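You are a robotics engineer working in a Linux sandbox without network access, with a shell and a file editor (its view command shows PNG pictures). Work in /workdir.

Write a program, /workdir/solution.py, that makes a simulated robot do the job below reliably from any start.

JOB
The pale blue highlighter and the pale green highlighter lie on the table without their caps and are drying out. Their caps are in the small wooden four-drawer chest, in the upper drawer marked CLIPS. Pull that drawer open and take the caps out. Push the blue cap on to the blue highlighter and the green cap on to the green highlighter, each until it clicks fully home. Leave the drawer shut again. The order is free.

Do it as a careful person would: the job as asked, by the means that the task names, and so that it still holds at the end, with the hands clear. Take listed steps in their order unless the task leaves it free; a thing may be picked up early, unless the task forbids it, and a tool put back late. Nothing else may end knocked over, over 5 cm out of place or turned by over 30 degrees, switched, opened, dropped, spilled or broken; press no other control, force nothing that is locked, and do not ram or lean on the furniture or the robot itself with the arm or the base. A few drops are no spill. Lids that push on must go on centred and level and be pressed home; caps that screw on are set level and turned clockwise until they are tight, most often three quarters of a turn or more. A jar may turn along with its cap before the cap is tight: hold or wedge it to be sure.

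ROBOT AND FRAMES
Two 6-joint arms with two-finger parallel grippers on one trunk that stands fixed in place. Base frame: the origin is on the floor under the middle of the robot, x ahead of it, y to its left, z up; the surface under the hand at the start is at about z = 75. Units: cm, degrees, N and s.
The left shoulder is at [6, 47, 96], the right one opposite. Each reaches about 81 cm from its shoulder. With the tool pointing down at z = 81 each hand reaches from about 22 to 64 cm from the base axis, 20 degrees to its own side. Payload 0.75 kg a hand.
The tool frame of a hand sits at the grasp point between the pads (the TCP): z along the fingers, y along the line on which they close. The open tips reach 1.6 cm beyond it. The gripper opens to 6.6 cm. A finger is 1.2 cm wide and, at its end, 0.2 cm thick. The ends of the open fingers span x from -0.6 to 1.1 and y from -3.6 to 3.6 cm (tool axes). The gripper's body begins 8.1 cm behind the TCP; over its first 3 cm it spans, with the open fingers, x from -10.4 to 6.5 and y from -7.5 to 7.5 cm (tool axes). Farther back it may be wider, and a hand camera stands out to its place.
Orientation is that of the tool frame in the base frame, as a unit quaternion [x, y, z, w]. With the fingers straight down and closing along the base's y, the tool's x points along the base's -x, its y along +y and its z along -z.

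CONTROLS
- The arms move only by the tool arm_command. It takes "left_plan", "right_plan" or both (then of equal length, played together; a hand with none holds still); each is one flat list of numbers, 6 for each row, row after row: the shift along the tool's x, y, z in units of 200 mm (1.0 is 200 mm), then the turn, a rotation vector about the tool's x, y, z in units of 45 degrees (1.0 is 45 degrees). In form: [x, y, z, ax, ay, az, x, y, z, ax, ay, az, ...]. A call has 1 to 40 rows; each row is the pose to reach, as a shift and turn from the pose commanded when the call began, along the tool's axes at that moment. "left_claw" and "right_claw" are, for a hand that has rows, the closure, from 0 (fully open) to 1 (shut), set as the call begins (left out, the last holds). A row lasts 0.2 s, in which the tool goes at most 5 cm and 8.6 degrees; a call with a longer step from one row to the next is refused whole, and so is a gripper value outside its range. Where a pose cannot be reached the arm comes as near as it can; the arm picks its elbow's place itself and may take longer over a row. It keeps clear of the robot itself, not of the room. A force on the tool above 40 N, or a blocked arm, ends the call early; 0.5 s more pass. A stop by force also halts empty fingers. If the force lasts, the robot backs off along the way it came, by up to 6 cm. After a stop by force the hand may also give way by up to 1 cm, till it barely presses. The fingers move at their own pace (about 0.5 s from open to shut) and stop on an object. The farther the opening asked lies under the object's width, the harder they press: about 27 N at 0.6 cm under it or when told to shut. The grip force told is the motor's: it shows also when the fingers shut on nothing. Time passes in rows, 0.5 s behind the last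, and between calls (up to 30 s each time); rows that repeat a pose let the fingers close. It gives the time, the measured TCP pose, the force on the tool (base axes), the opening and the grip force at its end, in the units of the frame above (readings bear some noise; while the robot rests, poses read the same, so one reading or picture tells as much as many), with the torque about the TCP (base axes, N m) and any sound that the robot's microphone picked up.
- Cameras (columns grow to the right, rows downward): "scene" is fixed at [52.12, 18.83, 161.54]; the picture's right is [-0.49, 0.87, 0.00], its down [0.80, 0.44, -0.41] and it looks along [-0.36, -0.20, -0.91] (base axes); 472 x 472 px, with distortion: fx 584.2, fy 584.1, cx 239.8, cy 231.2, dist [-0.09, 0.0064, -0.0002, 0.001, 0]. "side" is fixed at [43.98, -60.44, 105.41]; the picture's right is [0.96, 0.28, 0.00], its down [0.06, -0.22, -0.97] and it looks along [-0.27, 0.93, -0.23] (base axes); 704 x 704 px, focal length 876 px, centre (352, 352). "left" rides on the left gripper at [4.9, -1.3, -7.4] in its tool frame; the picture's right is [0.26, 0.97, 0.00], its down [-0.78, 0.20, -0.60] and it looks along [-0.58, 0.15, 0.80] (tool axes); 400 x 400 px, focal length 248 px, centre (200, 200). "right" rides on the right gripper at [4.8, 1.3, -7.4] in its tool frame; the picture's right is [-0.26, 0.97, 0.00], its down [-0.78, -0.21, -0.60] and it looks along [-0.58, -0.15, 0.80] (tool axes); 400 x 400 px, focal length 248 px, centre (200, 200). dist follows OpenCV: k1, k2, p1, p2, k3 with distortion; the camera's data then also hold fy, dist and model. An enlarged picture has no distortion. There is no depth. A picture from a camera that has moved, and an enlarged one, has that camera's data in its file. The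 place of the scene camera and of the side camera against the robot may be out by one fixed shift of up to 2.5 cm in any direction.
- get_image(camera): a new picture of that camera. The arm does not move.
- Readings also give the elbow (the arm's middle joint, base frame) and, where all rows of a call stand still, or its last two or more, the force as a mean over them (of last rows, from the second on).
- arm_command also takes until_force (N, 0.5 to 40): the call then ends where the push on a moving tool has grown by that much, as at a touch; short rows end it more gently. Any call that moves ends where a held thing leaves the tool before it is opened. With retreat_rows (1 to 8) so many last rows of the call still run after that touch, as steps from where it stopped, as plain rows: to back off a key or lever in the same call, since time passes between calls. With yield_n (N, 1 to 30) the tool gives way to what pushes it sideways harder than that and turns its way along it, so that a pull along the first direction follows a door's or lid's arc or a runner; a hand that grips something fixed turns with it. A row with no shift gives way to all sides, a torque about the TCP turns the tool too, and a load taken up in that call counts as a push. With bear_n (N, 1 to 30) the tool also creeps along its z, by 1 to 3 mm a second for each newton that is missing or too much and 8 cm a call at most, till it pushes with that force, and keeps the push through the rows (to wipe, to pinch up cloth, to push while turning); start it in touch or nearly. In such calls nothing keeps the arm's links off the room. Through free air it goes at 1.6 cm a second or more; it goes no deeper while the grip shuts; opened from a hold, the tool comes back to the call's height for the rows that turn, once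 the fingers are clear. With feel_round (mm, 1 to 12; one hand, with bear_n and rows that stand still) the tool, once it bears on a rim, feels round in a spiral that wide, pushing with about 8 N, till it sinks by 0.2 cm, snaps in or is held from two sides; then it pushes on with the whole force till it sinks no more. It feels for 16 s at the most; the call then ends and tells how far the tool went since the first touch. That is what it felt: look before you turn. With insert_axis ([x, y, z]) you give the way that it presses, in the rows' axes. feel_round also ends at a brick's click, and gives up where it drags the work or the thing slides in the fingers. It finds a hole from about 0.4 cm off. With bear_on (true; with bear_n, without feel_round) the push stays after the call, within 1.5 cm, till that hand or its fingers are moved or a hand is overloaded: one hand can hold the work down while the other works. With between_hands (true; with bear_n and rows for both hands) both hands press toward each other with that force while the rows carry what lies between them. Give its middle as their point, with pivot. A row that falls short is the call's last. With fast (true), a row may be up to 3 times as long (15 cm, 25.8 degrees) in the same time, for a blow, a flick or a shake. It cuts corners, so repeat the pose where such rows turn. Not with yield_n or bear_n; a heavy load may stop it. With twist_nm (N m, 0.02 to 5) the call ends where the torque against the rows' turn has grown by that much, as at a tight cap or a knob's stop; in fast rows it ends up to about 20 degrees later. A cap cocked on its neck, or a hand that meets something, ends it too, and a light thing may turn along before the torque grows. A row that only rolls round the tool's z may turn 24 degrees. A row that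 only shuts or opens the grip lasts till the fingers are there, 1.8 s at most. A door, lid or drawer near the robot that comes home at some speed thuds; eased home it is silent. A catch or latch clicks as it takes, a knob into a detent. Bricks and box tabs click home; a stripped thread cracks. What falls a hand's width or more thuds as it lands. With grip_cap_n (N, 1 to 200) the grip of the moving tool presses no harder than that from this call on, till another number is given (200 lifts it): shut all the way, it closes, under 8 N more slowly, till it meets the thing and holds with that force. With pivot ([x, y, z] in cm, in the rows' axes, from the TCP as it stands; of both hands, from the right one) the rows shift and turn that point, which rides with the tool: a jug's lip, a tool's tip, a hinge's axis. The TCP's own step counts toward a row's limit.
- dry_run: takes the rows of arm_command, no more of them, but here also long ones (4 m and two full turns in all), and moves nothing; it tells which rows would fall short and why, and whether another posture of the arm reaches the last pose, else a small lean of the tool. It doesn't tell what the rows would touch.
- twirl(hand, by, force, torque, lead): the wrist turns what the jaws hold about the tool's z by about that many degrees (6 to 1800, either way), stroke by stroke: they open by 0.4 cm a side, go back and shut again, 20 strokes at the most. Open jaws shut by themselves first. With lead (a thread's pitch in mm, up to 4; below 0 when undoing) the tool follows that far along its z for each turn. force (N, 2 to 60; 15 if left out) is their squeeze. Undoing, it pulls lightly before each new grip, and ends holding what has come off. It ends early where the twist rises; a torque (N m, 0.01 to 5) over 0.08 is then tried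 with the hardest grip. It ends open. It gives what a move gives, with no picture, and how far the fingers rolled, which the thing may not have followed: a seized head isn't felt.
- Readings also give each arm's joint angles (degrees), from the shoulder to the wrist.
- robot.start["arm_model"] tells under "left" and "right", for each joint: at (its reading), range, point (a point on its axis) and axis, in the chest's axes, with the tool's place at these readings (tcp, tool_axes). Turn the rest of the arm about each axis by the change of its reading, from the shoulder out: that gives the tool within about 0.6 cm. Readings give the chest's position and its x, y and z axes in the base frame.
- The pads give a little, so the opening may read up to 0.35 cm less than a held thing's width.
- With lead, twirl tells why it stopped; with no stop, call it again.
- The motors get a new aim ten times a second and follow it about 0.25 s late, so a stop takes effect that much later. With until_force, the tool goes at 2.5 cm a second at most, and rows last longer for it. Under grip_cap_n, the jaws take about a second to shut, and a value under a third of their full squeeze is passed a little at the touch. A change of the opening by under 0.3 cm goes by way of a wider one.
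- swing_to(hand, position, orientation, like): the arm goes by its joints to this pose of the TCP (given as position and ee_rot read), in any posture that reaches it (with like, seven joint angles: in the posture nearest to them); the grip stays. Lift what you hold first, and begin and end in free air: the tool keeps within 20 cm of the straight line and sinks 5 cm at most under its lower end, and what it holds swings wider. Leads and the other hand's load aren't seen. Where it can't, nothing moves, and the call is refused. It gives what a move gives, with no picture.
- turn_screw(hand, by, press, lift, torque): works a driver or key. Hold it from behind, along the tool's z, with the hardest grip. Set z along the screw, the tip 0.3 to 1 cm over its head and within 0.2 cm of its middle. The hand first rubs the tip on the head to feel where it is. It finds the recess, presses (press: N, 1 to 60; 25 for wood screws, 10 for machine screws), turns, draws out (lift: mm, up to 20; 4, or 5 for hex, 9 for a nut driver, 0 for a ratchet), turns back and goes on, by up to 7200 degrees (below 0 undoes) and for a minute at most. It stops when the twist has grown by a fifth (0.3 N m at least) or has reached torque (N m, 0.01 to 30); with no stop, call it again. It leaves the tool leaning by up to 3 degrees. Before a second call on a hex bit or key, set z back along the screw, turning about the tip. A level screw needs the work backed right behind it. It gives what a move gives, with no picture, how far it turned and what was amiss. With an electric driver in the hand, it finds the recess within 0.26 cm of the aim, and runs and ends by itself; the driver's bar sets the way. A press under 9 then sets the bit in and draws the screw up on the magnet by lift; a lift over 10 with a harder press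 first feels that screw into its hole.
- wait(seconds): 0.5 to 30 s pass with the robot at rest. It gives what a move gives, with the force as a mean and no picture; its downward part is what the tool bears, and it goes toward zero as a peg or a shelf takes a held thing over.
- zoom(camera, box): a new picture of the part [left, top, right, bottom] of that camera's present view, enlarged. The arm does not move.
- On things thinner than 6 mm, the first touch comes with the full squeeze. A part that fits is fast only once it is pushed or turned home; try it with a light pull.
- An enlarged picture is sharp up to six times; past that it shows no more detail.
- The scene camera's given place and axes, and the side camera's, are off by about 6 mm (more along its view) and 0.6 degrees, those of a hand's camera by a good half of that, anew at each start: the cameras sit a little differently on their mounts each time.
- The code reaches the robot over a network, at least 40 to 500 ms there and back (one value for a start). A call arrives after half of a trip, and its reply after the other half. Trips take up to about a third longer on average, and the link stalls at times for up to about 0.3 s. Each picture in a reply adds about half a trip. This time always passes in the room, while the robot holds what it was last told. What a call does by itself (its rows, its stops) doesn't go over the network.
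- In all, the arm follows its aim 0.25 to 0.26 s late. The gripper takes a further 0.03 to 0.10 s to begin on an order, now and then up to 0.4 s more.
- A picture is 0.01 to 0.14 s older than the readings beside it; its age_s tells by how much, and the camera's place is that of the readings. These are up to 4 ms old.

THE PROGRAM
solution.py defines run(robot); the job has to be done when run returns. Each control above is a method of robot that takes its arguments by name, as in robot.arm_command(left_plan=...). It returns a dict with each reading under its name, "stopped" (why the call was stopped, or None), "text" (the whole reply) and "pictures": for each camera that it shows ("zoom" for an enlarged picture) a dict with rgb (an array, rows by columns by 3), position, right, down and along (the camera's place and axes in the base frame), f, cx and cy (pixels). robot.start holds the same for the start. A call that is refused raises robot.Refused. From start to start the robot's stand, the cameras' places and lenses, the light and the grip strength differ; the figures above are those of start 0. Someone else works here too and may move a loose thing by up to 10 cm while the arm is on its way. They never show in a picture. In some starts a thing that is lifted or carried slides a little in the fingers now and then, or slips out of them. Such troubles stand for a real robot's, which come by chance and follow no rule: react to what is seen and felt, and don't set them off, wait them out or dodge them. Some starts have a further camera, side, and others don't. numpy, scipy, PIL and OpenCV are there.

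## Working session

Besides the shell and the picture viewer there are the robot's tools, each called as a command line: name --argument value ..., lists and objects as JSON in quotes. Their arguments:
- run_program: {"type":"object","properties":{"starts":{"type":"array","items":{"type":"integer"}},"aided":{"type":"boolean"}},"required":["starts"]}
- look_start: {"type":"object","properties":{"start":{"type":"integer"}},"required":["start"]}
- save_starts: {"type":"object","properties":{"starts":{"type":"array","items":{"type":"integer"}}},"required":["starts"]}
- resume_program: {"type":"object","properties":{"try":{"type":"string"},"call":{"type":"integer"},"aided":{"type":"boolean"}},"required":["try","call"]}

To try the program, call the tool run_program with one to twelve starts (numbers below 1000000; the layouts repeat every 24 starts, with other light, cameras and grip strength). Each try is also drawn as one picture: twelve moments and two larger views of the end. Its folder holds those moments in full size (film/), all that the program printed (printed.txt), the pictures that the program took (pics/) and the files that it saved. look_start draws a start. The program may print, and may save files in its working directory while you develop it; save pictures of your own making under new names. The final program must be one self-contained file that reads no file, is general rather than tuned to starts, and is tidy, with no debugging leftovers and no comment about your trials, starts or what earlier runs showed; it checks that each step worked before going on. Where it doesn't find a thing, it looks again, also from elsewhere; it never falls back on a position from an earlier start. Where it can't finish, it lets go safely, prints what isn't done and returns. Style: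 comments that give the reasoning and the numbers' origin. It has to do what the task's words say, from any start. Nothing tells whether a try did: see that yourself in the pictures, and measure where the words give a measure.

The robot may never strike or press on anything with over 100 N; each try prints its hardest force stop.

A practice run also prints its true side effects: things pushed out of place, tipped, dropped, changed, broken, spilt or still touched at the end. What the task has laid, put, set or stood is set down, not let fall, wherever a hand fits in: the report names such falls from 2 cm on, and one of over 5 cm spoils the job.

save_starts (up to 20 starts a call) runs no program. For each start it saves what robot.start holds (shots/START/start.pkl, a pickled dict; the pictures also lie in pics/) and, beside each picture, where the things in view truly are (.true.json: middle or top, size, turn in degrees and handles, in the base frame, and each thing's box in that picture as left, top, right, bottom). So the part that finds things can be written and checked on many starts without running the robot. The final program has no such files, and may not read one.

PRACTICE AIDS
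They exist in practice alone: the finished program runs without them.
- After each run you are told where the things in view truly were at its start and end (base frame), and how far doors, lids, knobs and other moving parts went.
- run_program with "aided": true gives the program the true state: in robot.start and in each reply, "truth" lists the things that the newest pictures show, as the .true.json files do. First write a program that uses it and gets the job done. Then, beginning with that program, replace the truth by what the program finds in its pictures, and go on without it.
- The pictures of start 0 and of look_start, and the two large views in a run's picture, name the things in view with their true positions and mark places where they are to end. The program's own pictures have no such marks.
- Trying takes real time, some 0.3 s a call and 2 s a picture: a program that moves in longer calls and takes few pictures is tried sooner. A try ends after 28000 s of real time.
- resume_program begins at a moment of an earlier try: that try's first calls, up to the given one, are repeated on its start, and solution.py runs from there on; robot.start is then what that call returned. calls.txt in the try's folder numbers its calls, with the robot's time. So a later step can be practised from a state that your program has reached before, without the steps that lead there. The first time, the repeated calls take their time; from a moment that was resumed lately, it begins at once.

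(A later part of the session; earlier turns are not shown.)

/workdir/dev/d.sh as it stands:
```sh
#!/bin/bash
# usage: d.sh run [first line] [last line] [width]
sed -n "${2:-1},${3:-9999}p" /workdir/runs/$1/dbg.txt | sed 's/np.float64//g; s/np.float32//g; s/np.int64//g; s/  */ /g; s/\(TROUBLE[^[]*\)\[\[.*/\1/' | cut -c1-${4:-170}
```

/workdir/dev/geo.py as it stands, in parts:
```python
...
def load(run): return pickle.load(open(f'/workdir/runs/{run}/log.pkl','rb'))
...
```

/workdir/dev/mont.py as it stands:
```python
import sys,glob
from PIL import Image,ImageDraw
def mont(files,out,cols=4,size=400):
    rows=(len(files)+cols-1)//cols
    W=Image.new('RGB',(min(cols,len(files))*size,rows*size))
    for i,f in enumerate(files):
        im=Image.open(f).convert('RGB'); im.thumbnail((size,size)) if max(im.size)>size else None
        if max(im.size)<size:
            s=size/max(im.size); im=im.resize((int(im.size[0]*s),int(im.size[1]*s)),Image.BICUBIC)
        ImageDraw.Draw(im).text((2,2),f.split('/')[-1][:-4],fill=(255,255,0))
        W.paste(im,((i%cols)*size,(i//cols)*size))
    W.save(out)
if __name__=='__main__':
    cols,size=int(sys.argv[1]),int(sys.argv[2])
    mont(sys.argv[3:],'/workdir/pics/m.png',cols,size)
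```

View /workdir/pics/m.png

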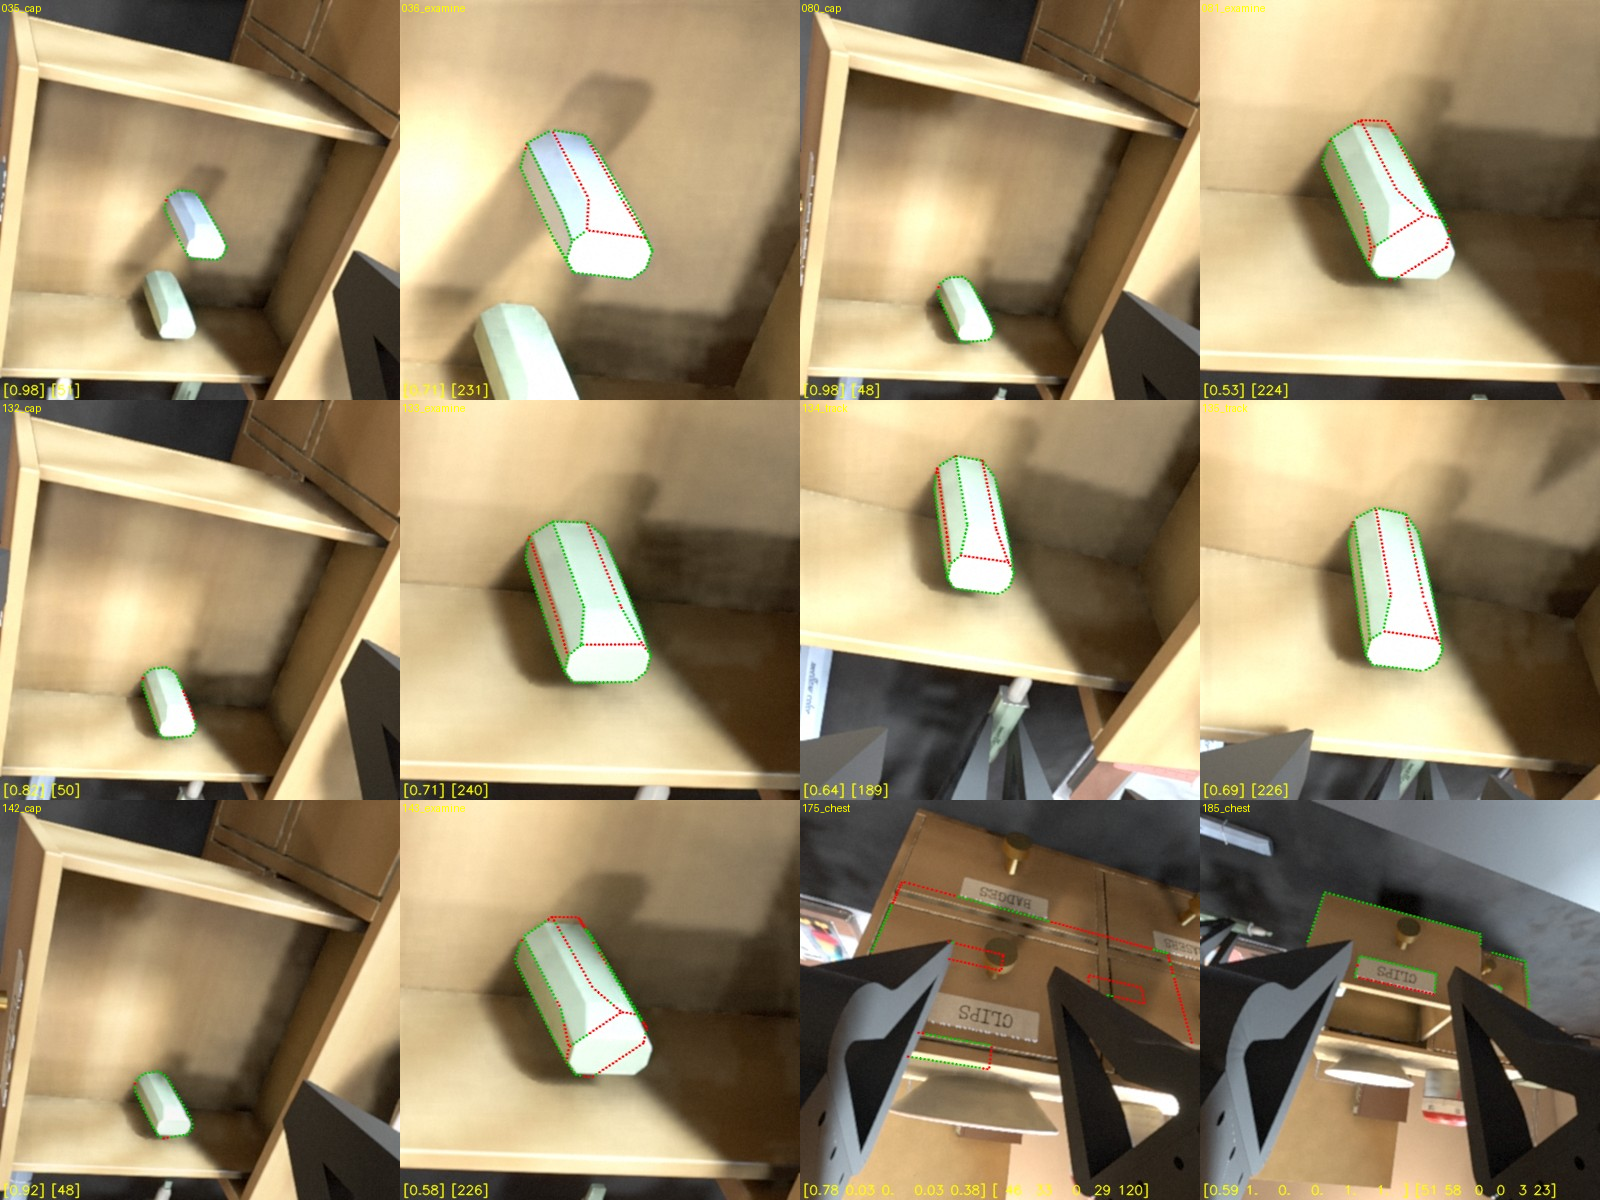

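```bash
cd /workdir/dev; cat off.py; cat t26.py; cat t28.py; python3 - <<'E'
import pickle,numpy as np
np.set_printoptions(precision=2,suppress=True,linewidth=200)
st,log=pickle.load(open('/workdir/runs/024_start1/log.pkl','rb'))
for i in range(272,288):
    k,a,r=log[i]
    if 'left_position' in r: print(i+1,k,r['time'],r['left_position'],r['left_contact_force'],r['left_opening'],r['left_joint angles'],r['stopped'])
    else: print(i+1,k,[ (t['name'],t['centre'],t.get('yaw')) for t in r.get('truth',[]) if 'cap' in t['name'] or 'chest' in t['name'] or 'draw' in t['name']])
E
```

```text
from viz import *
import viz
def parts(g,*names):
    for n in names: exec(compile(open(f'/workdir/dev/{n}.py').read(),n+'.py','exec'),g)
class Fake:
    def __init__(s,start): s.start=start
def replay(g,run):
    """yields (arm, picture, opening, truth, index) for each picture of a hooks log"""
    st,log=loadlog(run); rb=Fake(st); team=[]; team+=[g['Arm'](rb,s,team) for s in('left','right')]
    out=[]; tr=st.get('truth')
    for i,(k,a,r) in enumerate(log):
        if 'left_position' in r:
            for arm in team: arm.note(r)
        if r.get('truth'): tr=r['truth']
        if k in('get_image','zoom') and a['camera'] in('left','right'):
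            arm=team[a['camera']=='right']; out.append((arm,dict(list(r['pictures'].values())[0],tool=arm.tool),arm.opening,tr,i+1))
    return team,out
def mk(g,arm,data,opening):
    p=g['Picture'](data); p.tool=data['tool']; p.frame=p.tool@arm.mount
    p.hidden=[g['carry'](p.tool,s) for part in g['fingers'](opening) for s in part]; return p
from off import *
G=globals(); parts(G,'p0_geom','p1_fit','p2_shapes','p3_arm','p4_find','p5_plan')
np.set_printoptions(precision=2,suppress=True,linewidth=200)
chest=pose((38.5,16.7,75))
for out in (11,10.5):
  obs=furniture(chest,-COLUMN,out)
  drawer=chest@pose((-out,-COLUMN,0))
  for y in (0,-4.1):
   for dyaw in (0,-10,10):
    cap=Thing(CAP,drawer@pose((7.5,y,DRAWER_FLOOR),turn(Z*(90+dyaw))))
    res=[]
    for tool,width,worth,what in grips(cap,True):
        for opening in (3.4,2.8,2.3):
            pts=hand_points(opening); tools=[moved(tool,Z*u) for u in (0,1.5,3,6)]
            rs=[room(tools,pts,[o]) for o in obs]
            res.append((min(rs),tuple(int(w) for w in what),opening,int(np.argmin(rs)),round(tool[1,0],1)))
    res.sort(reverse=True)
    print(out,y,dyaw,[(round(float(r[0]),2),)+r[1:4] for r in res if r[1][0]%180==0 and r[4]<0][:4],[(round(float(r[0]),2),)+r[1:4] for r in res if r[1][0]%180==0 and r[4]>0][:2])
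from rp import *
import glob,re,time
G=globals()
for d in sorted(glob.glob('/workdir/runs/'+sys.argv[1])):
    run_=d.split('/')[-1]; j,rb,log=setup(G,run_); G['dbg']=lambda *a:None; out=[]
    for n in sorted({int(m.group(1)) for m in re.finditer(r'\[(\d+) t=\d+\] cap ',open(d+'/dbg.txt').read())}):
        rb.seek(n); j.left.still=True
        pic=j.left.look(); 
        for cap in in_drawer(pic,j.drawer):
            yaw=lambda f: (heading((inverse(j.drawer)@f)[:3,0]))%180-90
            sight=CloseSight(pic,CAP)
            guesses=[pose(cap.middle,j.drawer[:3,:3]@turn(Z*y))@pose(-middle_of(CAP)) for y in range(0,180,6)]
            g=sight.sweep(guesses,toward(pic,cap.middle),(0.3,0.3,1.5),(0.06,0.06,0.75))
            t=Seen(sight,g,[1,1,1,2,2,6],0.15); show(t.fit,'ex')
            out.append(f'{yaw(cap.frame):.0f}>{yaw(g):.0f}>{yaw(t.frame):.0f} ({t.share:.2f} {np.linalg.norm(t.middle-cap.middle):.1f})')
    print(d[-11:],' | '.join(out))
273 zoom [('clips drawer', [29.3, 10.4, 85.0], None), ('highlighter cap', [28.1, -4.2, 75.6], 178.0), ('highlighter cap', [30.6, 6.4, 85.0], -86.0), ('badges drawer', [40.1, 10.8, 77.8], None), ('tapes drawer', [39.7, 23.0, 85.0], None), ('desk chest', [41.2, 17.0, 82.5], -88.0)]
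274 arm_command 373.9 [30.18, 7.58, 94.31] [-0.6, -0.9, 6.5] 4.5 [58.1, 7.4, 0.0, 108.5, 1.6, 35.7, -23.0] None
275 wait 375.0 [30.19, 7.6, 94.28] [-0.9, -0.4, 5.6] 4.5 [58.1, 7.4, 0.0, 108.6, 1.6, 35.7, -23.1] None
276 zoom [('clips drawer', [29.3, 10.4, 85.0], None), ('highlighter cap', [30.6, 6.4, 85.0], -86.0), ('highlighter cap', [28.1, -4.2, 75.6], 178.0), ('badges drawer', [40.1, 10.8, 77.8], None), ('desk chest', [41.2, 17.0, 82.5], -88.0), ('tapes drawer', [39.7, 23.0, 85.0], None)]
277 arm_command 377.7 [30.45, 6.81, 90.95] [0.7, -0.7, 6.0] 3.39 [58.4, 11.7, 0.0, 109.8, 1.6, 30.0, -22.9] None
278 wait 378.8 [30.41, 6.85, 90.87] [1.3, 0.1, 6.0] 3.39 [58.4, 11.8, 0.0, 109.8, 1.6, 30.0, -22.8] None
279 zoom [('clips drawer', [29.3, 10.4, 85.0], None), ('highlighter cap', [30.6, 6.4, 85.0], -86.0), ('highlighter cap', [28.1, -4.2, 75.6], 178.0), ('badges drawer', [40.1, 10.8, 77.8], None), ('desk chest', [41.2, 17.0, 82.5], -88.0), ('tapes drawer', [39.7, 23.0, 85.0], None)]
280 arm_command 380.7 [31.49, 6.9, 90.15] [0.2, 7.9, 24.1] 3.25 [57.2, 12.6, 0.0, 111.1, 2.1, 25.6, -24.1] None
281 arm_command 382.5 [31.29, 6.8, 97.85] [0.9, -0.6, -10.1] 3.39 [57.6, 6.2, 0.0, 103.6, 0.8, 39.8, -22.6] None
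282 swing_to 383.4 [31.26, 6.82, 97.8] [-0.2, -0.4, 3.8] 3.39 [57.6, 6.2, 0.0, 103.5, 0.7, 40.0, -22.6] None
283 swing_to 384.2 [31.25, 6.83, 97.76] [-0.2, -0.2, 4.4] 3.39 [57.6, 6.2, 0.0, 103.6, 0.7, 40.0, -22.6] None
284 arm_command 386.0 [24.14, 14.05, 97.24] [1.3, 0.3, -8.7] 6.59 [66.2, 3.7, 0.0, 103.0, -10.2, 71.2, -14.4] None
285 wait 387.1 [24.14, 14.04, 97.29] [1.5, -3.0, -6.4] 6.59 [66.3, 3.7, 0.0, 102.9, -10.2, 71.3, -14.4] None
286 get_image [('clips drawer', [30.1, 10.4, 85.0], None), ('highlighter cap', [28.1, -4.2, 75.6], 178.0), ('highlighter cap', [31.4, 6.4, 85.0], -86.0), ('badges drawer', [40.1, 10.8, 77.8], None), ('tapes drawer', [39.7, 23.0, 85.0], None), ('desk chest', [41.2, 16.9, 82.5], -88.0)]
287 zoom [('clips drawer', [30.1, 10.4, 85.0], None), ('highlighter cap', [28.1, -4.2, 75.6], 178.0), ('highlighter cap', [31.4, 6.4, 85.0], -86.0), ('badges drawer', [40.1, 10.8, 77.8], None), ('tapes drawer', [39.7, 23.0, 85.0], None), ('desk chest', [41.2, 16.9, 82.5], -88.0)]
288 zoom [('clips drawer', [30.1, 10.4, 85.0], None), ('highlighter cap', [28.1, -4.2, 75.6], 178.0), ('highlighter cap', [31.4, 6.4, 85.0], -86.0), ('badges drawer', [40.1, 10.8, 77.8], None), ('tapes drawer', [39.7, 23.0, 85.0], None), ('desk chest', [41.2, 16.9, 82.5], -88.0)]
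```

```bash
cd /workdir; D=runs/024_start1/dbg; python3 dev/mont.py 4 400 $D/18[0-9]_chest.jpg $D/19[0-5]_chest.jpg; dev/d.sh 024_start9 | grep -v "travel\|miss\|joint" | grep -B6 -A8 "no room" | cut -c1-170;  dev/d.sh 024_start5 | grep -v "travel\|miss" | grep -B12 -A22 "TROUBLE lost" | cut -c1-200
```

```text
[160 t=213] track [42.82 -9.18 75.68] 0.99 158 -0.17
[163 t=216] track [42.78 -9.13 75.61] 0.99 155 -0.15
[164 t=218] shut 1.38
[168 t=222] chest [35.22 17.52 74.23 0.79 4.68 4.25] 10.65 0.94
[169 t=222] cap [ 7.65 -4.27 10.01] [0.1 0.02 0.99] 0.96 -0.15
[170 t=222] examine [33.95 6.62 83.62] [0.07 0.07 0.99] 134 [0.62]
[170 t=222] TROUBLE there is no room for the fingers 
[175 t=229] chest [35.29 17.64 74.24 1.05 4.5 4.4 ] 10.63 0.9
[176 t=229] cap [ 7.65 -4.26 10. ] [0.1 0.02 1. ] 0.96 -0.15
[177 t=229] examine [33.91 6.9 84.11] [0.09 0.04 1. ] 92 [0.74]
[177 t=229] grip left (((0.0), (20.0), (-18.0)), (0.4)) 3.4
[180 t=233] track [34.62 6.82 84.61] 0.78 188 -0.14
[183 t=238] track [35.06 7.05 84.74] 0.87 209 -0.14
[186 t=240] track [35.33 7.15 84.76] 0.81 274 -0.14
[189 t=243] track [35.62 7.33 84.81] 0.81 286 -0.13
[176 t=244] track [35.07 11.73 84.46] 0.88 213 -0.13
[179 t=247] track [34.84 11.51 84.56] 0.85 287 -0.13
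[182 t=250] track [34.63 11.35 84.6 ] 0.84 298 -0.13
[185 t=253] track [34.59 11.27 84.62] 0.83 326 -0.14
[188 t=256] track [34.62 11.27 84.6 ] 0.83 326 -0.13
[189 t=258] shut 1.34
[192 t=261] held left [-0.22 0.03 -0.35 -0.9 1.6 -2.56] [0.62] [0.86] [137]
[193 t=261] held right [ 0. 0.02 -0.12 1.28 -1.61 0.95] [0.79] [0.74] [296]
[193 t=261] meet [-10. -22. 13. 0. 35. 4.]
[197 t=278] held left [-0.01 0.02 0.03 -0.42 0.19 -0.96] [0.84] [0.83] [134]
[198 t=278] held right [-0.01 -0. 0. -0.57 1.83 -0.22] [0.89] [0.89] [291]
[199 t=278] greet [ 2.41 -0.86 -3.46 6.83 -0.26 -6.82] [0.52] [297]
[203 t=290] TROUBLE lost [0.91 0.66 0.36 0.83]
[204 t=294] TROUBLE the cameras have lost sight of pen or cap 
[208 t=297] held left [ 0. 0. -0. -0.15 -0.05 0.25] [0.82] [0.82] [139]
[209 t=297] held right [ 0. -0.01 0.04 0.17 -0.5 0.07] [0.96] [0.95] [298]
[209 t=297] meet [-10. -25. 13. 0. 35. 4.]
[213 t=305] held left [ 0.01 0. -0.03 -0.23 -0.29 -0.22] [0.82] [0.82] [133]
[214 t=305] held right [-0. 0. -0.03 -0.07 0.44 0.04] [0.89] [0.87] [295]
[215 t=305] greet [ 0.65 -0.3 -2.37 2.24 -0.33 -7.09] [0.8] [373]
[219 t=318] joint [ 3.45 -0.28 2.7 0.12 2.11 1.74] [0.89 0.57 0.64 0.85] [276 120 169 117] s [-0.61 -0.24 1.21] [ 0.6 -2.83 -1.15] TRUE [ 3.3 -0.93 3.16] -90/55 91/56
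[223 t=323] joint [ 0.27 0.53 3.12 1.01 -1.79 0.24] [0.88 0.79 0.91 0.85] [294 123 231 130] s [ 0.55 0. -0.3 ] [-0.52 1.36 0.3 ] TRUE [ 0.25 -0.05 3.26] -90/55 88/54
[227 t=328] joint [ 0.53 -0. 2.47 -0.01 -0.69 -0.01] [0.88 0.86 0.92 0.81] [278 124 248 127] s [-0.12 -0.08 0.04] [0.41 0.2 0.46] TRUE [ 0.48 -0.57 2.59] -90/55 89/55
[231 t=331] joint [-0.16 -0.02 2.32 0.13 0.62 0.06] [0.88 0.84 0.88 0.79] [280 123 212 136] s [ 0.04 0.04 -0.04] [-0.19 -0.32 -0.34] TRUE [-0.13 -0.45 2.41] -90/55 88/55
[237 t=338] joint [ 0.18 -0.04 2.02 -0.52 -0.79 -0.03] [0.88 0.84 0.9 0.81] [268 131 210 131] s [ 0.04 -0.04 0.08] [-0.02 0.18 0.36] TRUE [ 0.14 -0.55 2.1 ] -90/55 88/55
[241 t=342] joint [-0.05 -0.21 2.58 0.33 -0.12 0.17] [0.88 0.84 0.9 0.87] [290 123 224 131] s [ 0. 0.04 -0.08] [-0.1 0.12 -0.12] TRUE [-0.04 -0.75 2.71] -90/55 88/55
[245 t=345] joint [-0.04 0.21 2.42 0.06 0.4 -0.55] [0.88 0.74 0.95 0.83] [284 121 248 128] s [-0.08 -0.04 0. ] [ 0.16 -0.16 0.04] TRUE [-0.05 -0.25 2.57] -90/55 88/56
[249 t=349] joint [ 0.42 -0.08 2.36 0.35 -0.32 0.89] [0.89 0.77 0.89 0.82] [276 124 234 131] s [0.04 0. 0.04] [-0.17 0.27 -0.35] TRUE [ 0.51 -0.6 2.45] -90/55 90/55
[253 t=353] joint [ 0.13 0.06 2.43 0.03 -0.14 -0.46] [0.9 0.87 0.94 0.83] [276 122 225 130] s [ 0.04 -0.04 -0.04] [-0.14 -0.17 0.1 ] TRUE [ 0.07 -0.42 2.52] -90/55 87/55
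[259 t=359] joint [ 0.02 -0.05 1.24 -0.35 0.62 0.03] [0.88 0.82 0.85 0.83] [246 137 203 119] s [ 0.04 -0.04 0.08] [ 0.25 -0.32 0.11] TRUE [-0.01 -0.45 1.35] -90/55 88/55
[263 t=363] joint [-0.04 0.11 0.49 0.05 1.19 -0.4 ] [0.86 0.77 0.82 0.7 ] [235 142 199 125] s [0.08 0.04 0.08] [-0.17 -1.05 0.07] TRUE [-0.17 -0.25 0.61] -90/55 88/55
[267 t=367] joint [ 0.01 0.01 0.04 -0.38 -0.3 0.74] [0.95 0.9 0.74 0.86] [166 125 159 132] s [ 0.08 -0.04 0. ] [-0.14 0.53 -0.87] TRUE [-0.12 -0.27 0.25] -90/55 89/53
[270 t=373] SOUND heard snap
[271 t=374] force 12
[275 t=377] joint [ 0.02 -0. -0.08 -0.4 0.25 1.22] [0.95 0.74 0.77 0.82] [154 137 129 124] s [0. 0.04 0.04] [ 0.06 -0.05 -0.12] TRUE [-0.01 -0.37 0.05] -90/55 89/53
```

View /workdir/pics/m.png

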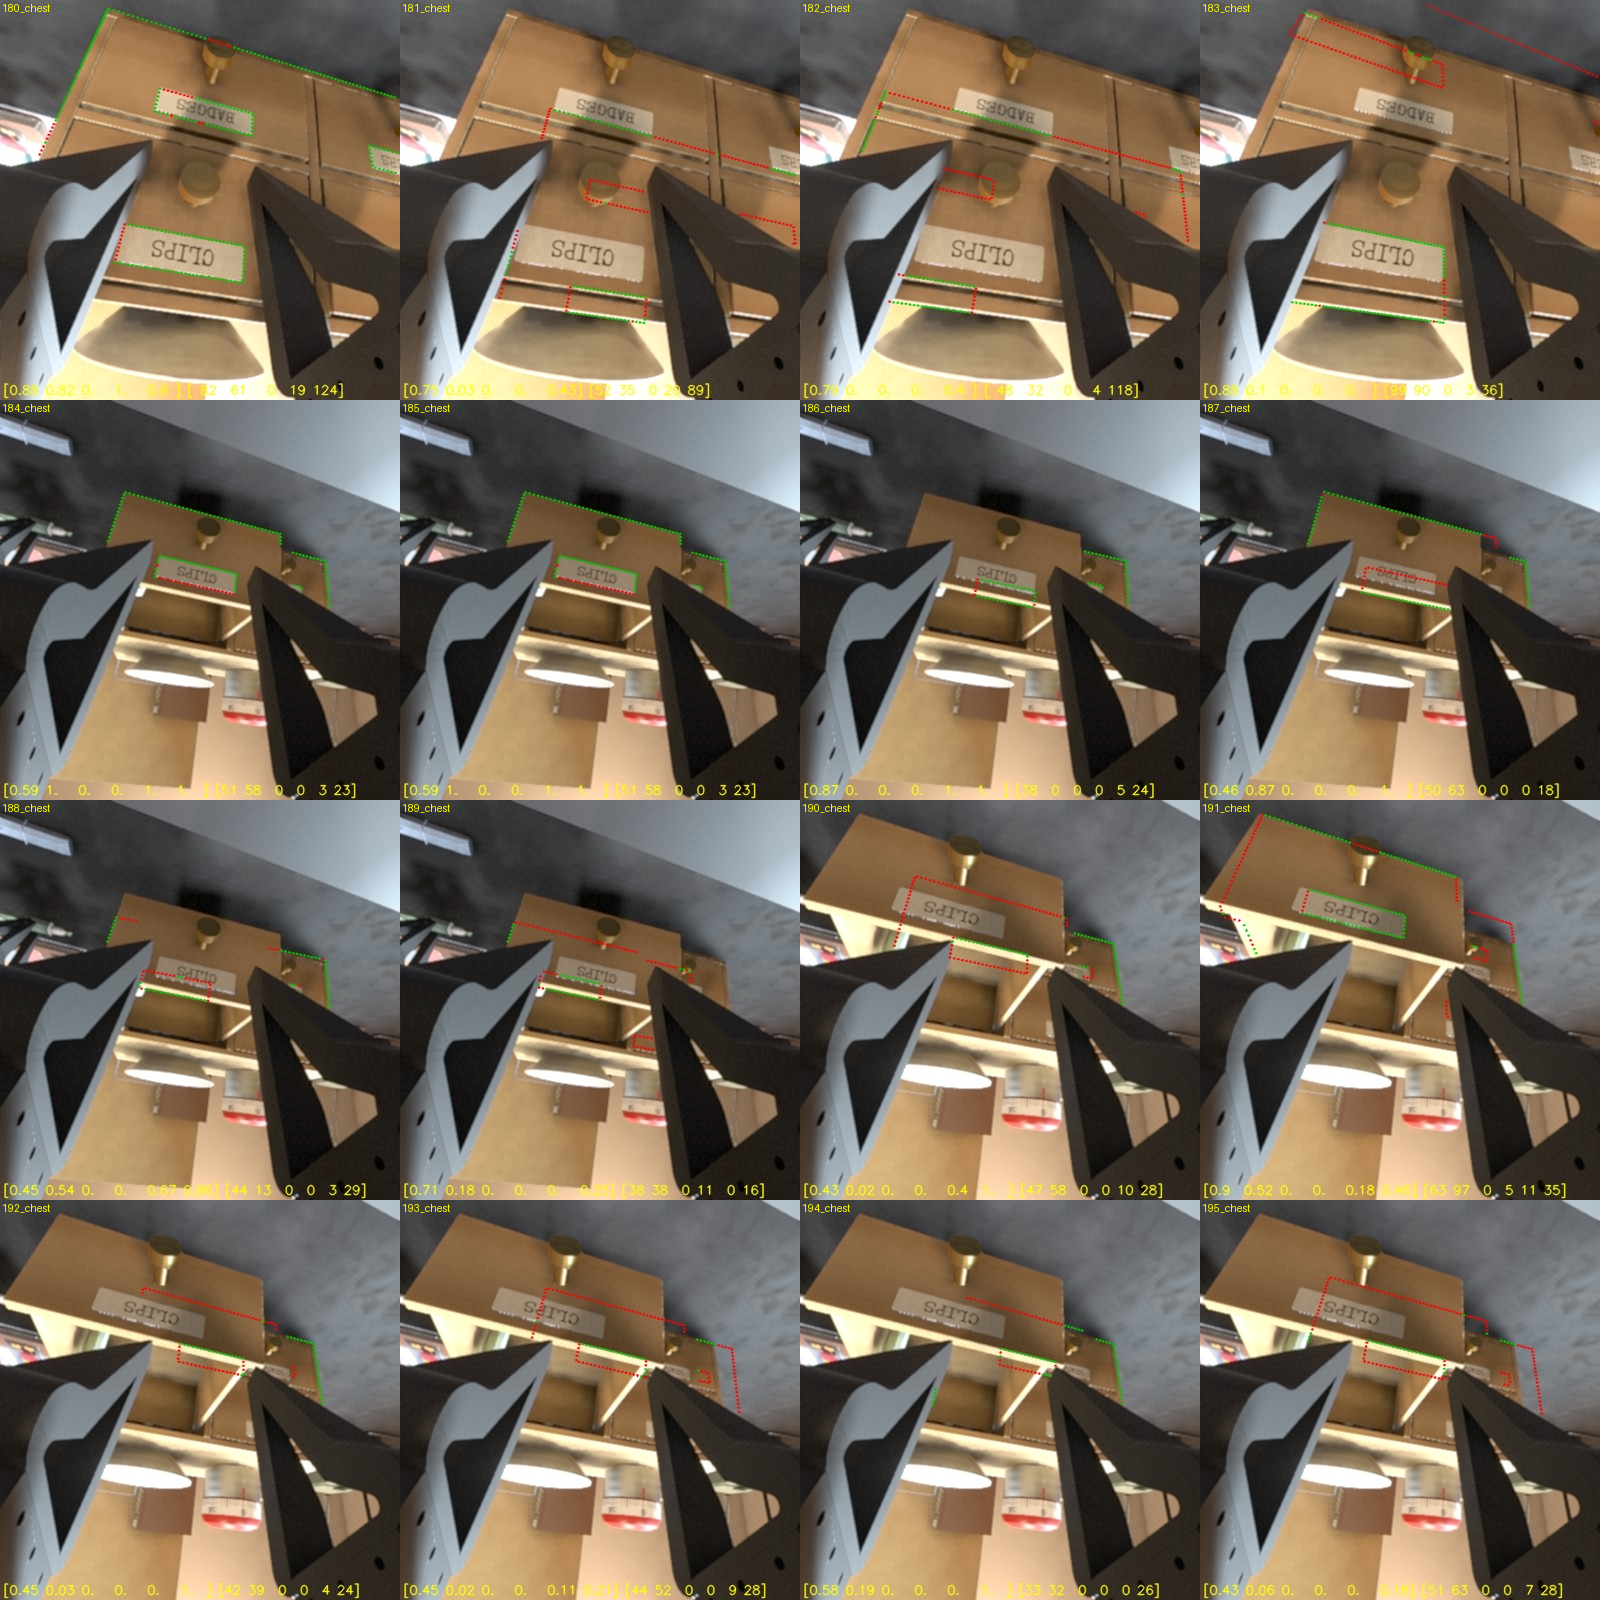

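```bash
cd /workdir/dev; python3 - <<'E'
import pickle,glob,numpy as np
for d in sorted(glob.glob('/workdir/runs/02[0-4]*')):
    try: st,log=pickle.load(open(d+'/log.pkl','rb'))
    except Exception as e: continue
    o=[]
    for k,a,r in log:
        t={x['name']:x for x in r.get('truth',[]) or []}
        if 'clips drawer' in t and 'badges drawer' in t:
            v=round(float(np.hypot(*(np.array(t['clips drawer']['centre'])-t['badges drawer']['centre'])[:2])),1)
            if not o or o[-1]!=v: o.append(v)
    print(d[-11:],o)
E
grep -h "greet" /workdir/runs/02[2-4]*/dbg.txt | sed 's/  */ /g' | cut -c1-100; cat t27.py
```

```text
/020_start0 [0.1, 0.0, 10.6, 11.0, 10.8, 10.6]
/020_start1 [0.0, 10.1, 10.9, 10.8]
/020_start3 [0.0, 10.8, 10.9, 10.7, 10.8, 10.7, 10.5, 0.0]
/020_start4 [0.0, 10.5, 10.7, 10.6]
/021_start1 [0.0, 10.4, 11.0]
/021_start4 [0.0, 10.5, 10.8, 10.7, 10.8, 10.6, 0.1]
/022_start1 [0.0, 0.1, 10.2, 10.9, 10.6, 10.1, 10.2, 9.3, 9.4, 8.9, 8.8, 8.6, 8.4, 9.6, 9.7, 9.8, 9.6, 9.5, 9.1, 10.0, 10.1, 9.4, 9.5, 9.4, 9.2, 8.8, 8.2, 8.1, 7.9, 8.4, 8.3, 8.4, 8.5, 8.1, 8.0, 4.0]
022_start10 [0.0, 10.6, 10.9, 10.8, 11.0, 0.3, 0.1, 0.0]
022_start11 [0.1, 0.0, 10.3, 10.9, 11.0, 10.9, 0.2, 0.0]
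/022_start5 [0.1, 0.0, 11.0, 10.9]
/022_start6 [0.0, 10.5, 10.9, 11.0, 10.9, 11.0, 10.9, 0.3, 0.0]
/022_start7 [0.0, 0.1, 10.9, 10.7, 10.8, 10.7, 0.1, 0.0]
/022_start8 [0.0, 10.2, 10.7, 10.8]
/022_start9 [0.0, 10.4, 11.0, 10.5, 0.2, 0.0]
/023_start8 [0.0]
/024_start1 [0.0, 0.1, 10.3, 10.9, 10.8, 10.6, 10.3, 0.1, 0.0, 0.1, 10.5, 10.8, 9.7, 10.0, 9.7, 9.6, 0.3, 0.1, 0.2, 10.4, 10.7]
024_start12 [0.0, 10.7, 11.0, 10.7, 10.8, 11.0, 10.8, 0.9, 0.0]
/024_start5 [0.1, 0.0, 11.0, 10.9, 0.6, 0.0]
/024_start8 [0.0, 10.4, 10.8, 10.1, 8.3, 1.0, 0.0]
/024_start9 [0.0, 10.3, 11.0, 10.9, 11.0, 10.9, 1.1, 0.0, 0.1]
[86 t=112] greet [-0.25 -1.63 -2.54 -1.8 3.41 2.73] [0.53] [306]
[282 t=367] greet [0.04 1.34 1.75 8.14 1.71 3.25] [0.38] [371]
[295 t=394] greet [-1.05 3.9 0.67 -1.39 1.37 1.22] [0.32] [535]
[99 t=126] greet [-0.86 -0.12 -1.14 -1.61 -1.55 3.17] [0.75] [358]
[199 t=257] greet [-0.7 -0.23 -0.76 0.25 -1.3 3.13] [0.8] [445]
[87 t=107] greet [-0.51 -0.2 -0.07 0.68 4.4 3.27] [0.77] [408]
[184 t=235] greet [-0.56 -0.11 0.23 -3.87 3.42 3.44] [0.83] [521]
[96 t=127] greet [ 0.84 -0.09 -2.21 6.29 -0.33 -6.76] [0.85] [336]
[203 t=278] greet [ 1.01 -0.2 -1.61 4.54 -1.52 -6.49] [0.85] [340]
[86 t=108] greet [ 0.37 -0.1 -0.11 -0.96 3.05 0.84] [0.78] [376]
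[184 t=237] greet [ 0.55 -0.12 0. 5.28 3.93 0.81] [0.67] [418]
[87 t=117] greet [ 0.36 -1.01 -0.38 1.17 0.92 -2.64] [0.66] [386]
[195 t=268] greet [ 0.24 -0.4 2.01 1.42 0.41 -2.69] [0.63] [462]
[95 t=116] greet [-1.08 -2.12 -2.44 3.84 5.2 -0.06] [0.53] [383]
[173 t=206] greet [-1.03 -0.93 -0.19 -5.18 0.1 4.32] [0.84] [304]
[251 t=289] greet [-0.7 -0.96 -0.01 -5.37 -0.81 4.05] [0.78] [309]
[331 t=374] greet [-0.7 -0.81 0.04 -5.79 -0.54 4.28] [0.8] [389]
[409 t=455] greet [-0.83 -0.84 -0.06 -5.52 -0.2 4.16] [0.77] [370]
[489 t=539] greet [-0.71 -0.74 0.22 -4.89 -0.55 3.92] [0.75] [352]
[567 t=621] greet [-0.81 -0.9 -0.14 -4.73 0.06 4.02] [0.78] [317]
[647 t=708] greet [-0.71 -0.76 -0.01 -4.63 -0.62 4.09] [0.8] [334]
[105 t=130] greet [0.75 0.48 0.8 0.36 4.28 2.14] [0.85] [370]
[204 t=266] greet [0.53 0.83 0.91 1.06 4.39 2.38] [0.83] [440]
[90 t=116] greet [-0.65 -0.97 -3.25 3.51 5.03 1.79] [0.59] [380]
[90 t=132] greet [ 0.7 0.08 -0.38 2.74 -1.57 -0.22] [0.72] [348]
[199 t=296] greet [-0.14 0.06 -0.85 0.93 0.63 1.48] [0.75] [408]
[90 t=123] greet [ 0.99 -0.43 -2.33 2.44 -0.72 -6.65] [0.79] [397]
[199 t=278] greet [ 2.41 -0.86 -3.46 6.83 -0.26 -6.82] [0.52] [297]
[215 t=305] greet [ 0.65 -0.3 -2.37 2.24 -0.33 -7.09] [0.8] [373]
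[90 t=116] greet [-0.71 -1.17 -0.9 -1.88 0.48 3.66] [0.62] [446]
[221 t=280] greet [-0.43 -1.18 -0.68 -5.38 0.36 4.17] [0.75] [432]
[91 t=118] greet [ 0.7 0.28 0.7 -1.72 4.65 2.47] [0.78] [426]
[206 t=269] greet [ 0.68 0.01 -0.05 2.08 3.51 1.95] [0.72] [372]
from rp import *
import glob,re,time
G=globals(); rng=np.random.default_rng(0); pert=float(sys.argv[1]); bad=0; N=0
for d in sorted(glob.glob('/workdir/runs/'+sys.argv[2])):
    run=d.split('/')[-1]; j,rb,log=setup(G,run); G['dbg']=lambda *a:None
    if len(sys.argv)<4: G['show']=lambda *a:None
    S=pickle.load(open(d+'/state.pkl','rb')); out=[]
    for m in re.finditer(r'\[(\d+) t=\d+\] chest \[([^\]]*)\] (\S+) .* (\S+)\n',open(d+'/dbg.txt').read()):
        n=int(m.group(1)); 
        if run=='022_start1' and n>272: continue
        if len(sys.argv)>3 and str(n) not in sys.argv[3:]: continue
        rb.seek(n); j.left.still=True
        tr=[t for k,a,r in log[:n] for t in r.get('truth',[]) if t['name']=='clips drawer']
        pic=j.left.look()
        ch=moved(j.chest@pose((-j.out,-6,10)),rng.uniform(-1,1,3)*pert,rng.uniform(-1,1,3)*pert)@pose((j.out,6,-10))
        t=time.time(); c,o,sh=refind_chest(pic,ch,-COLUMN,j.out,0.4); t=time.time()-t
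        old=np.array(m.group(2).split(),float); oo=float(m.group(3))
        knob=lambda c,o: carry(c,(-o,-COLUMN,KNOB_Z))
        e=np.linalg.norm(knob(c,o)-knob(pose(old[:3],turn(old[3:])),oo))
        N+=1; bad+=sh<0.6
        if sh<0.75 or e>0.35: out.append(f'{n}: old {m.group(4)} out {oo:.1f} new {sh:.2f} out {o:.1f} d {e:.1f}')
    print(d[-11:],round(t,1),' | '.join(out))
print(bad,N)
```

```bash
cd /workdir/runs; python3 ../dev/mont.py 4 400 024_start5/dbg/*greet.jpg 024_start1/dbg/*greet.jpg 024_start8/dbg/*greet.jpg 022_start7/dbg/*greet.jpg $(ls 022_start8/dbg/*greet.jpg | head -1) $(ls 022_start1/dbg/*greet.jpg | head -1) 022_start6/dbg/*greet.jpg; ls ../pics/m.png
```

```text
../pics/m.png
```

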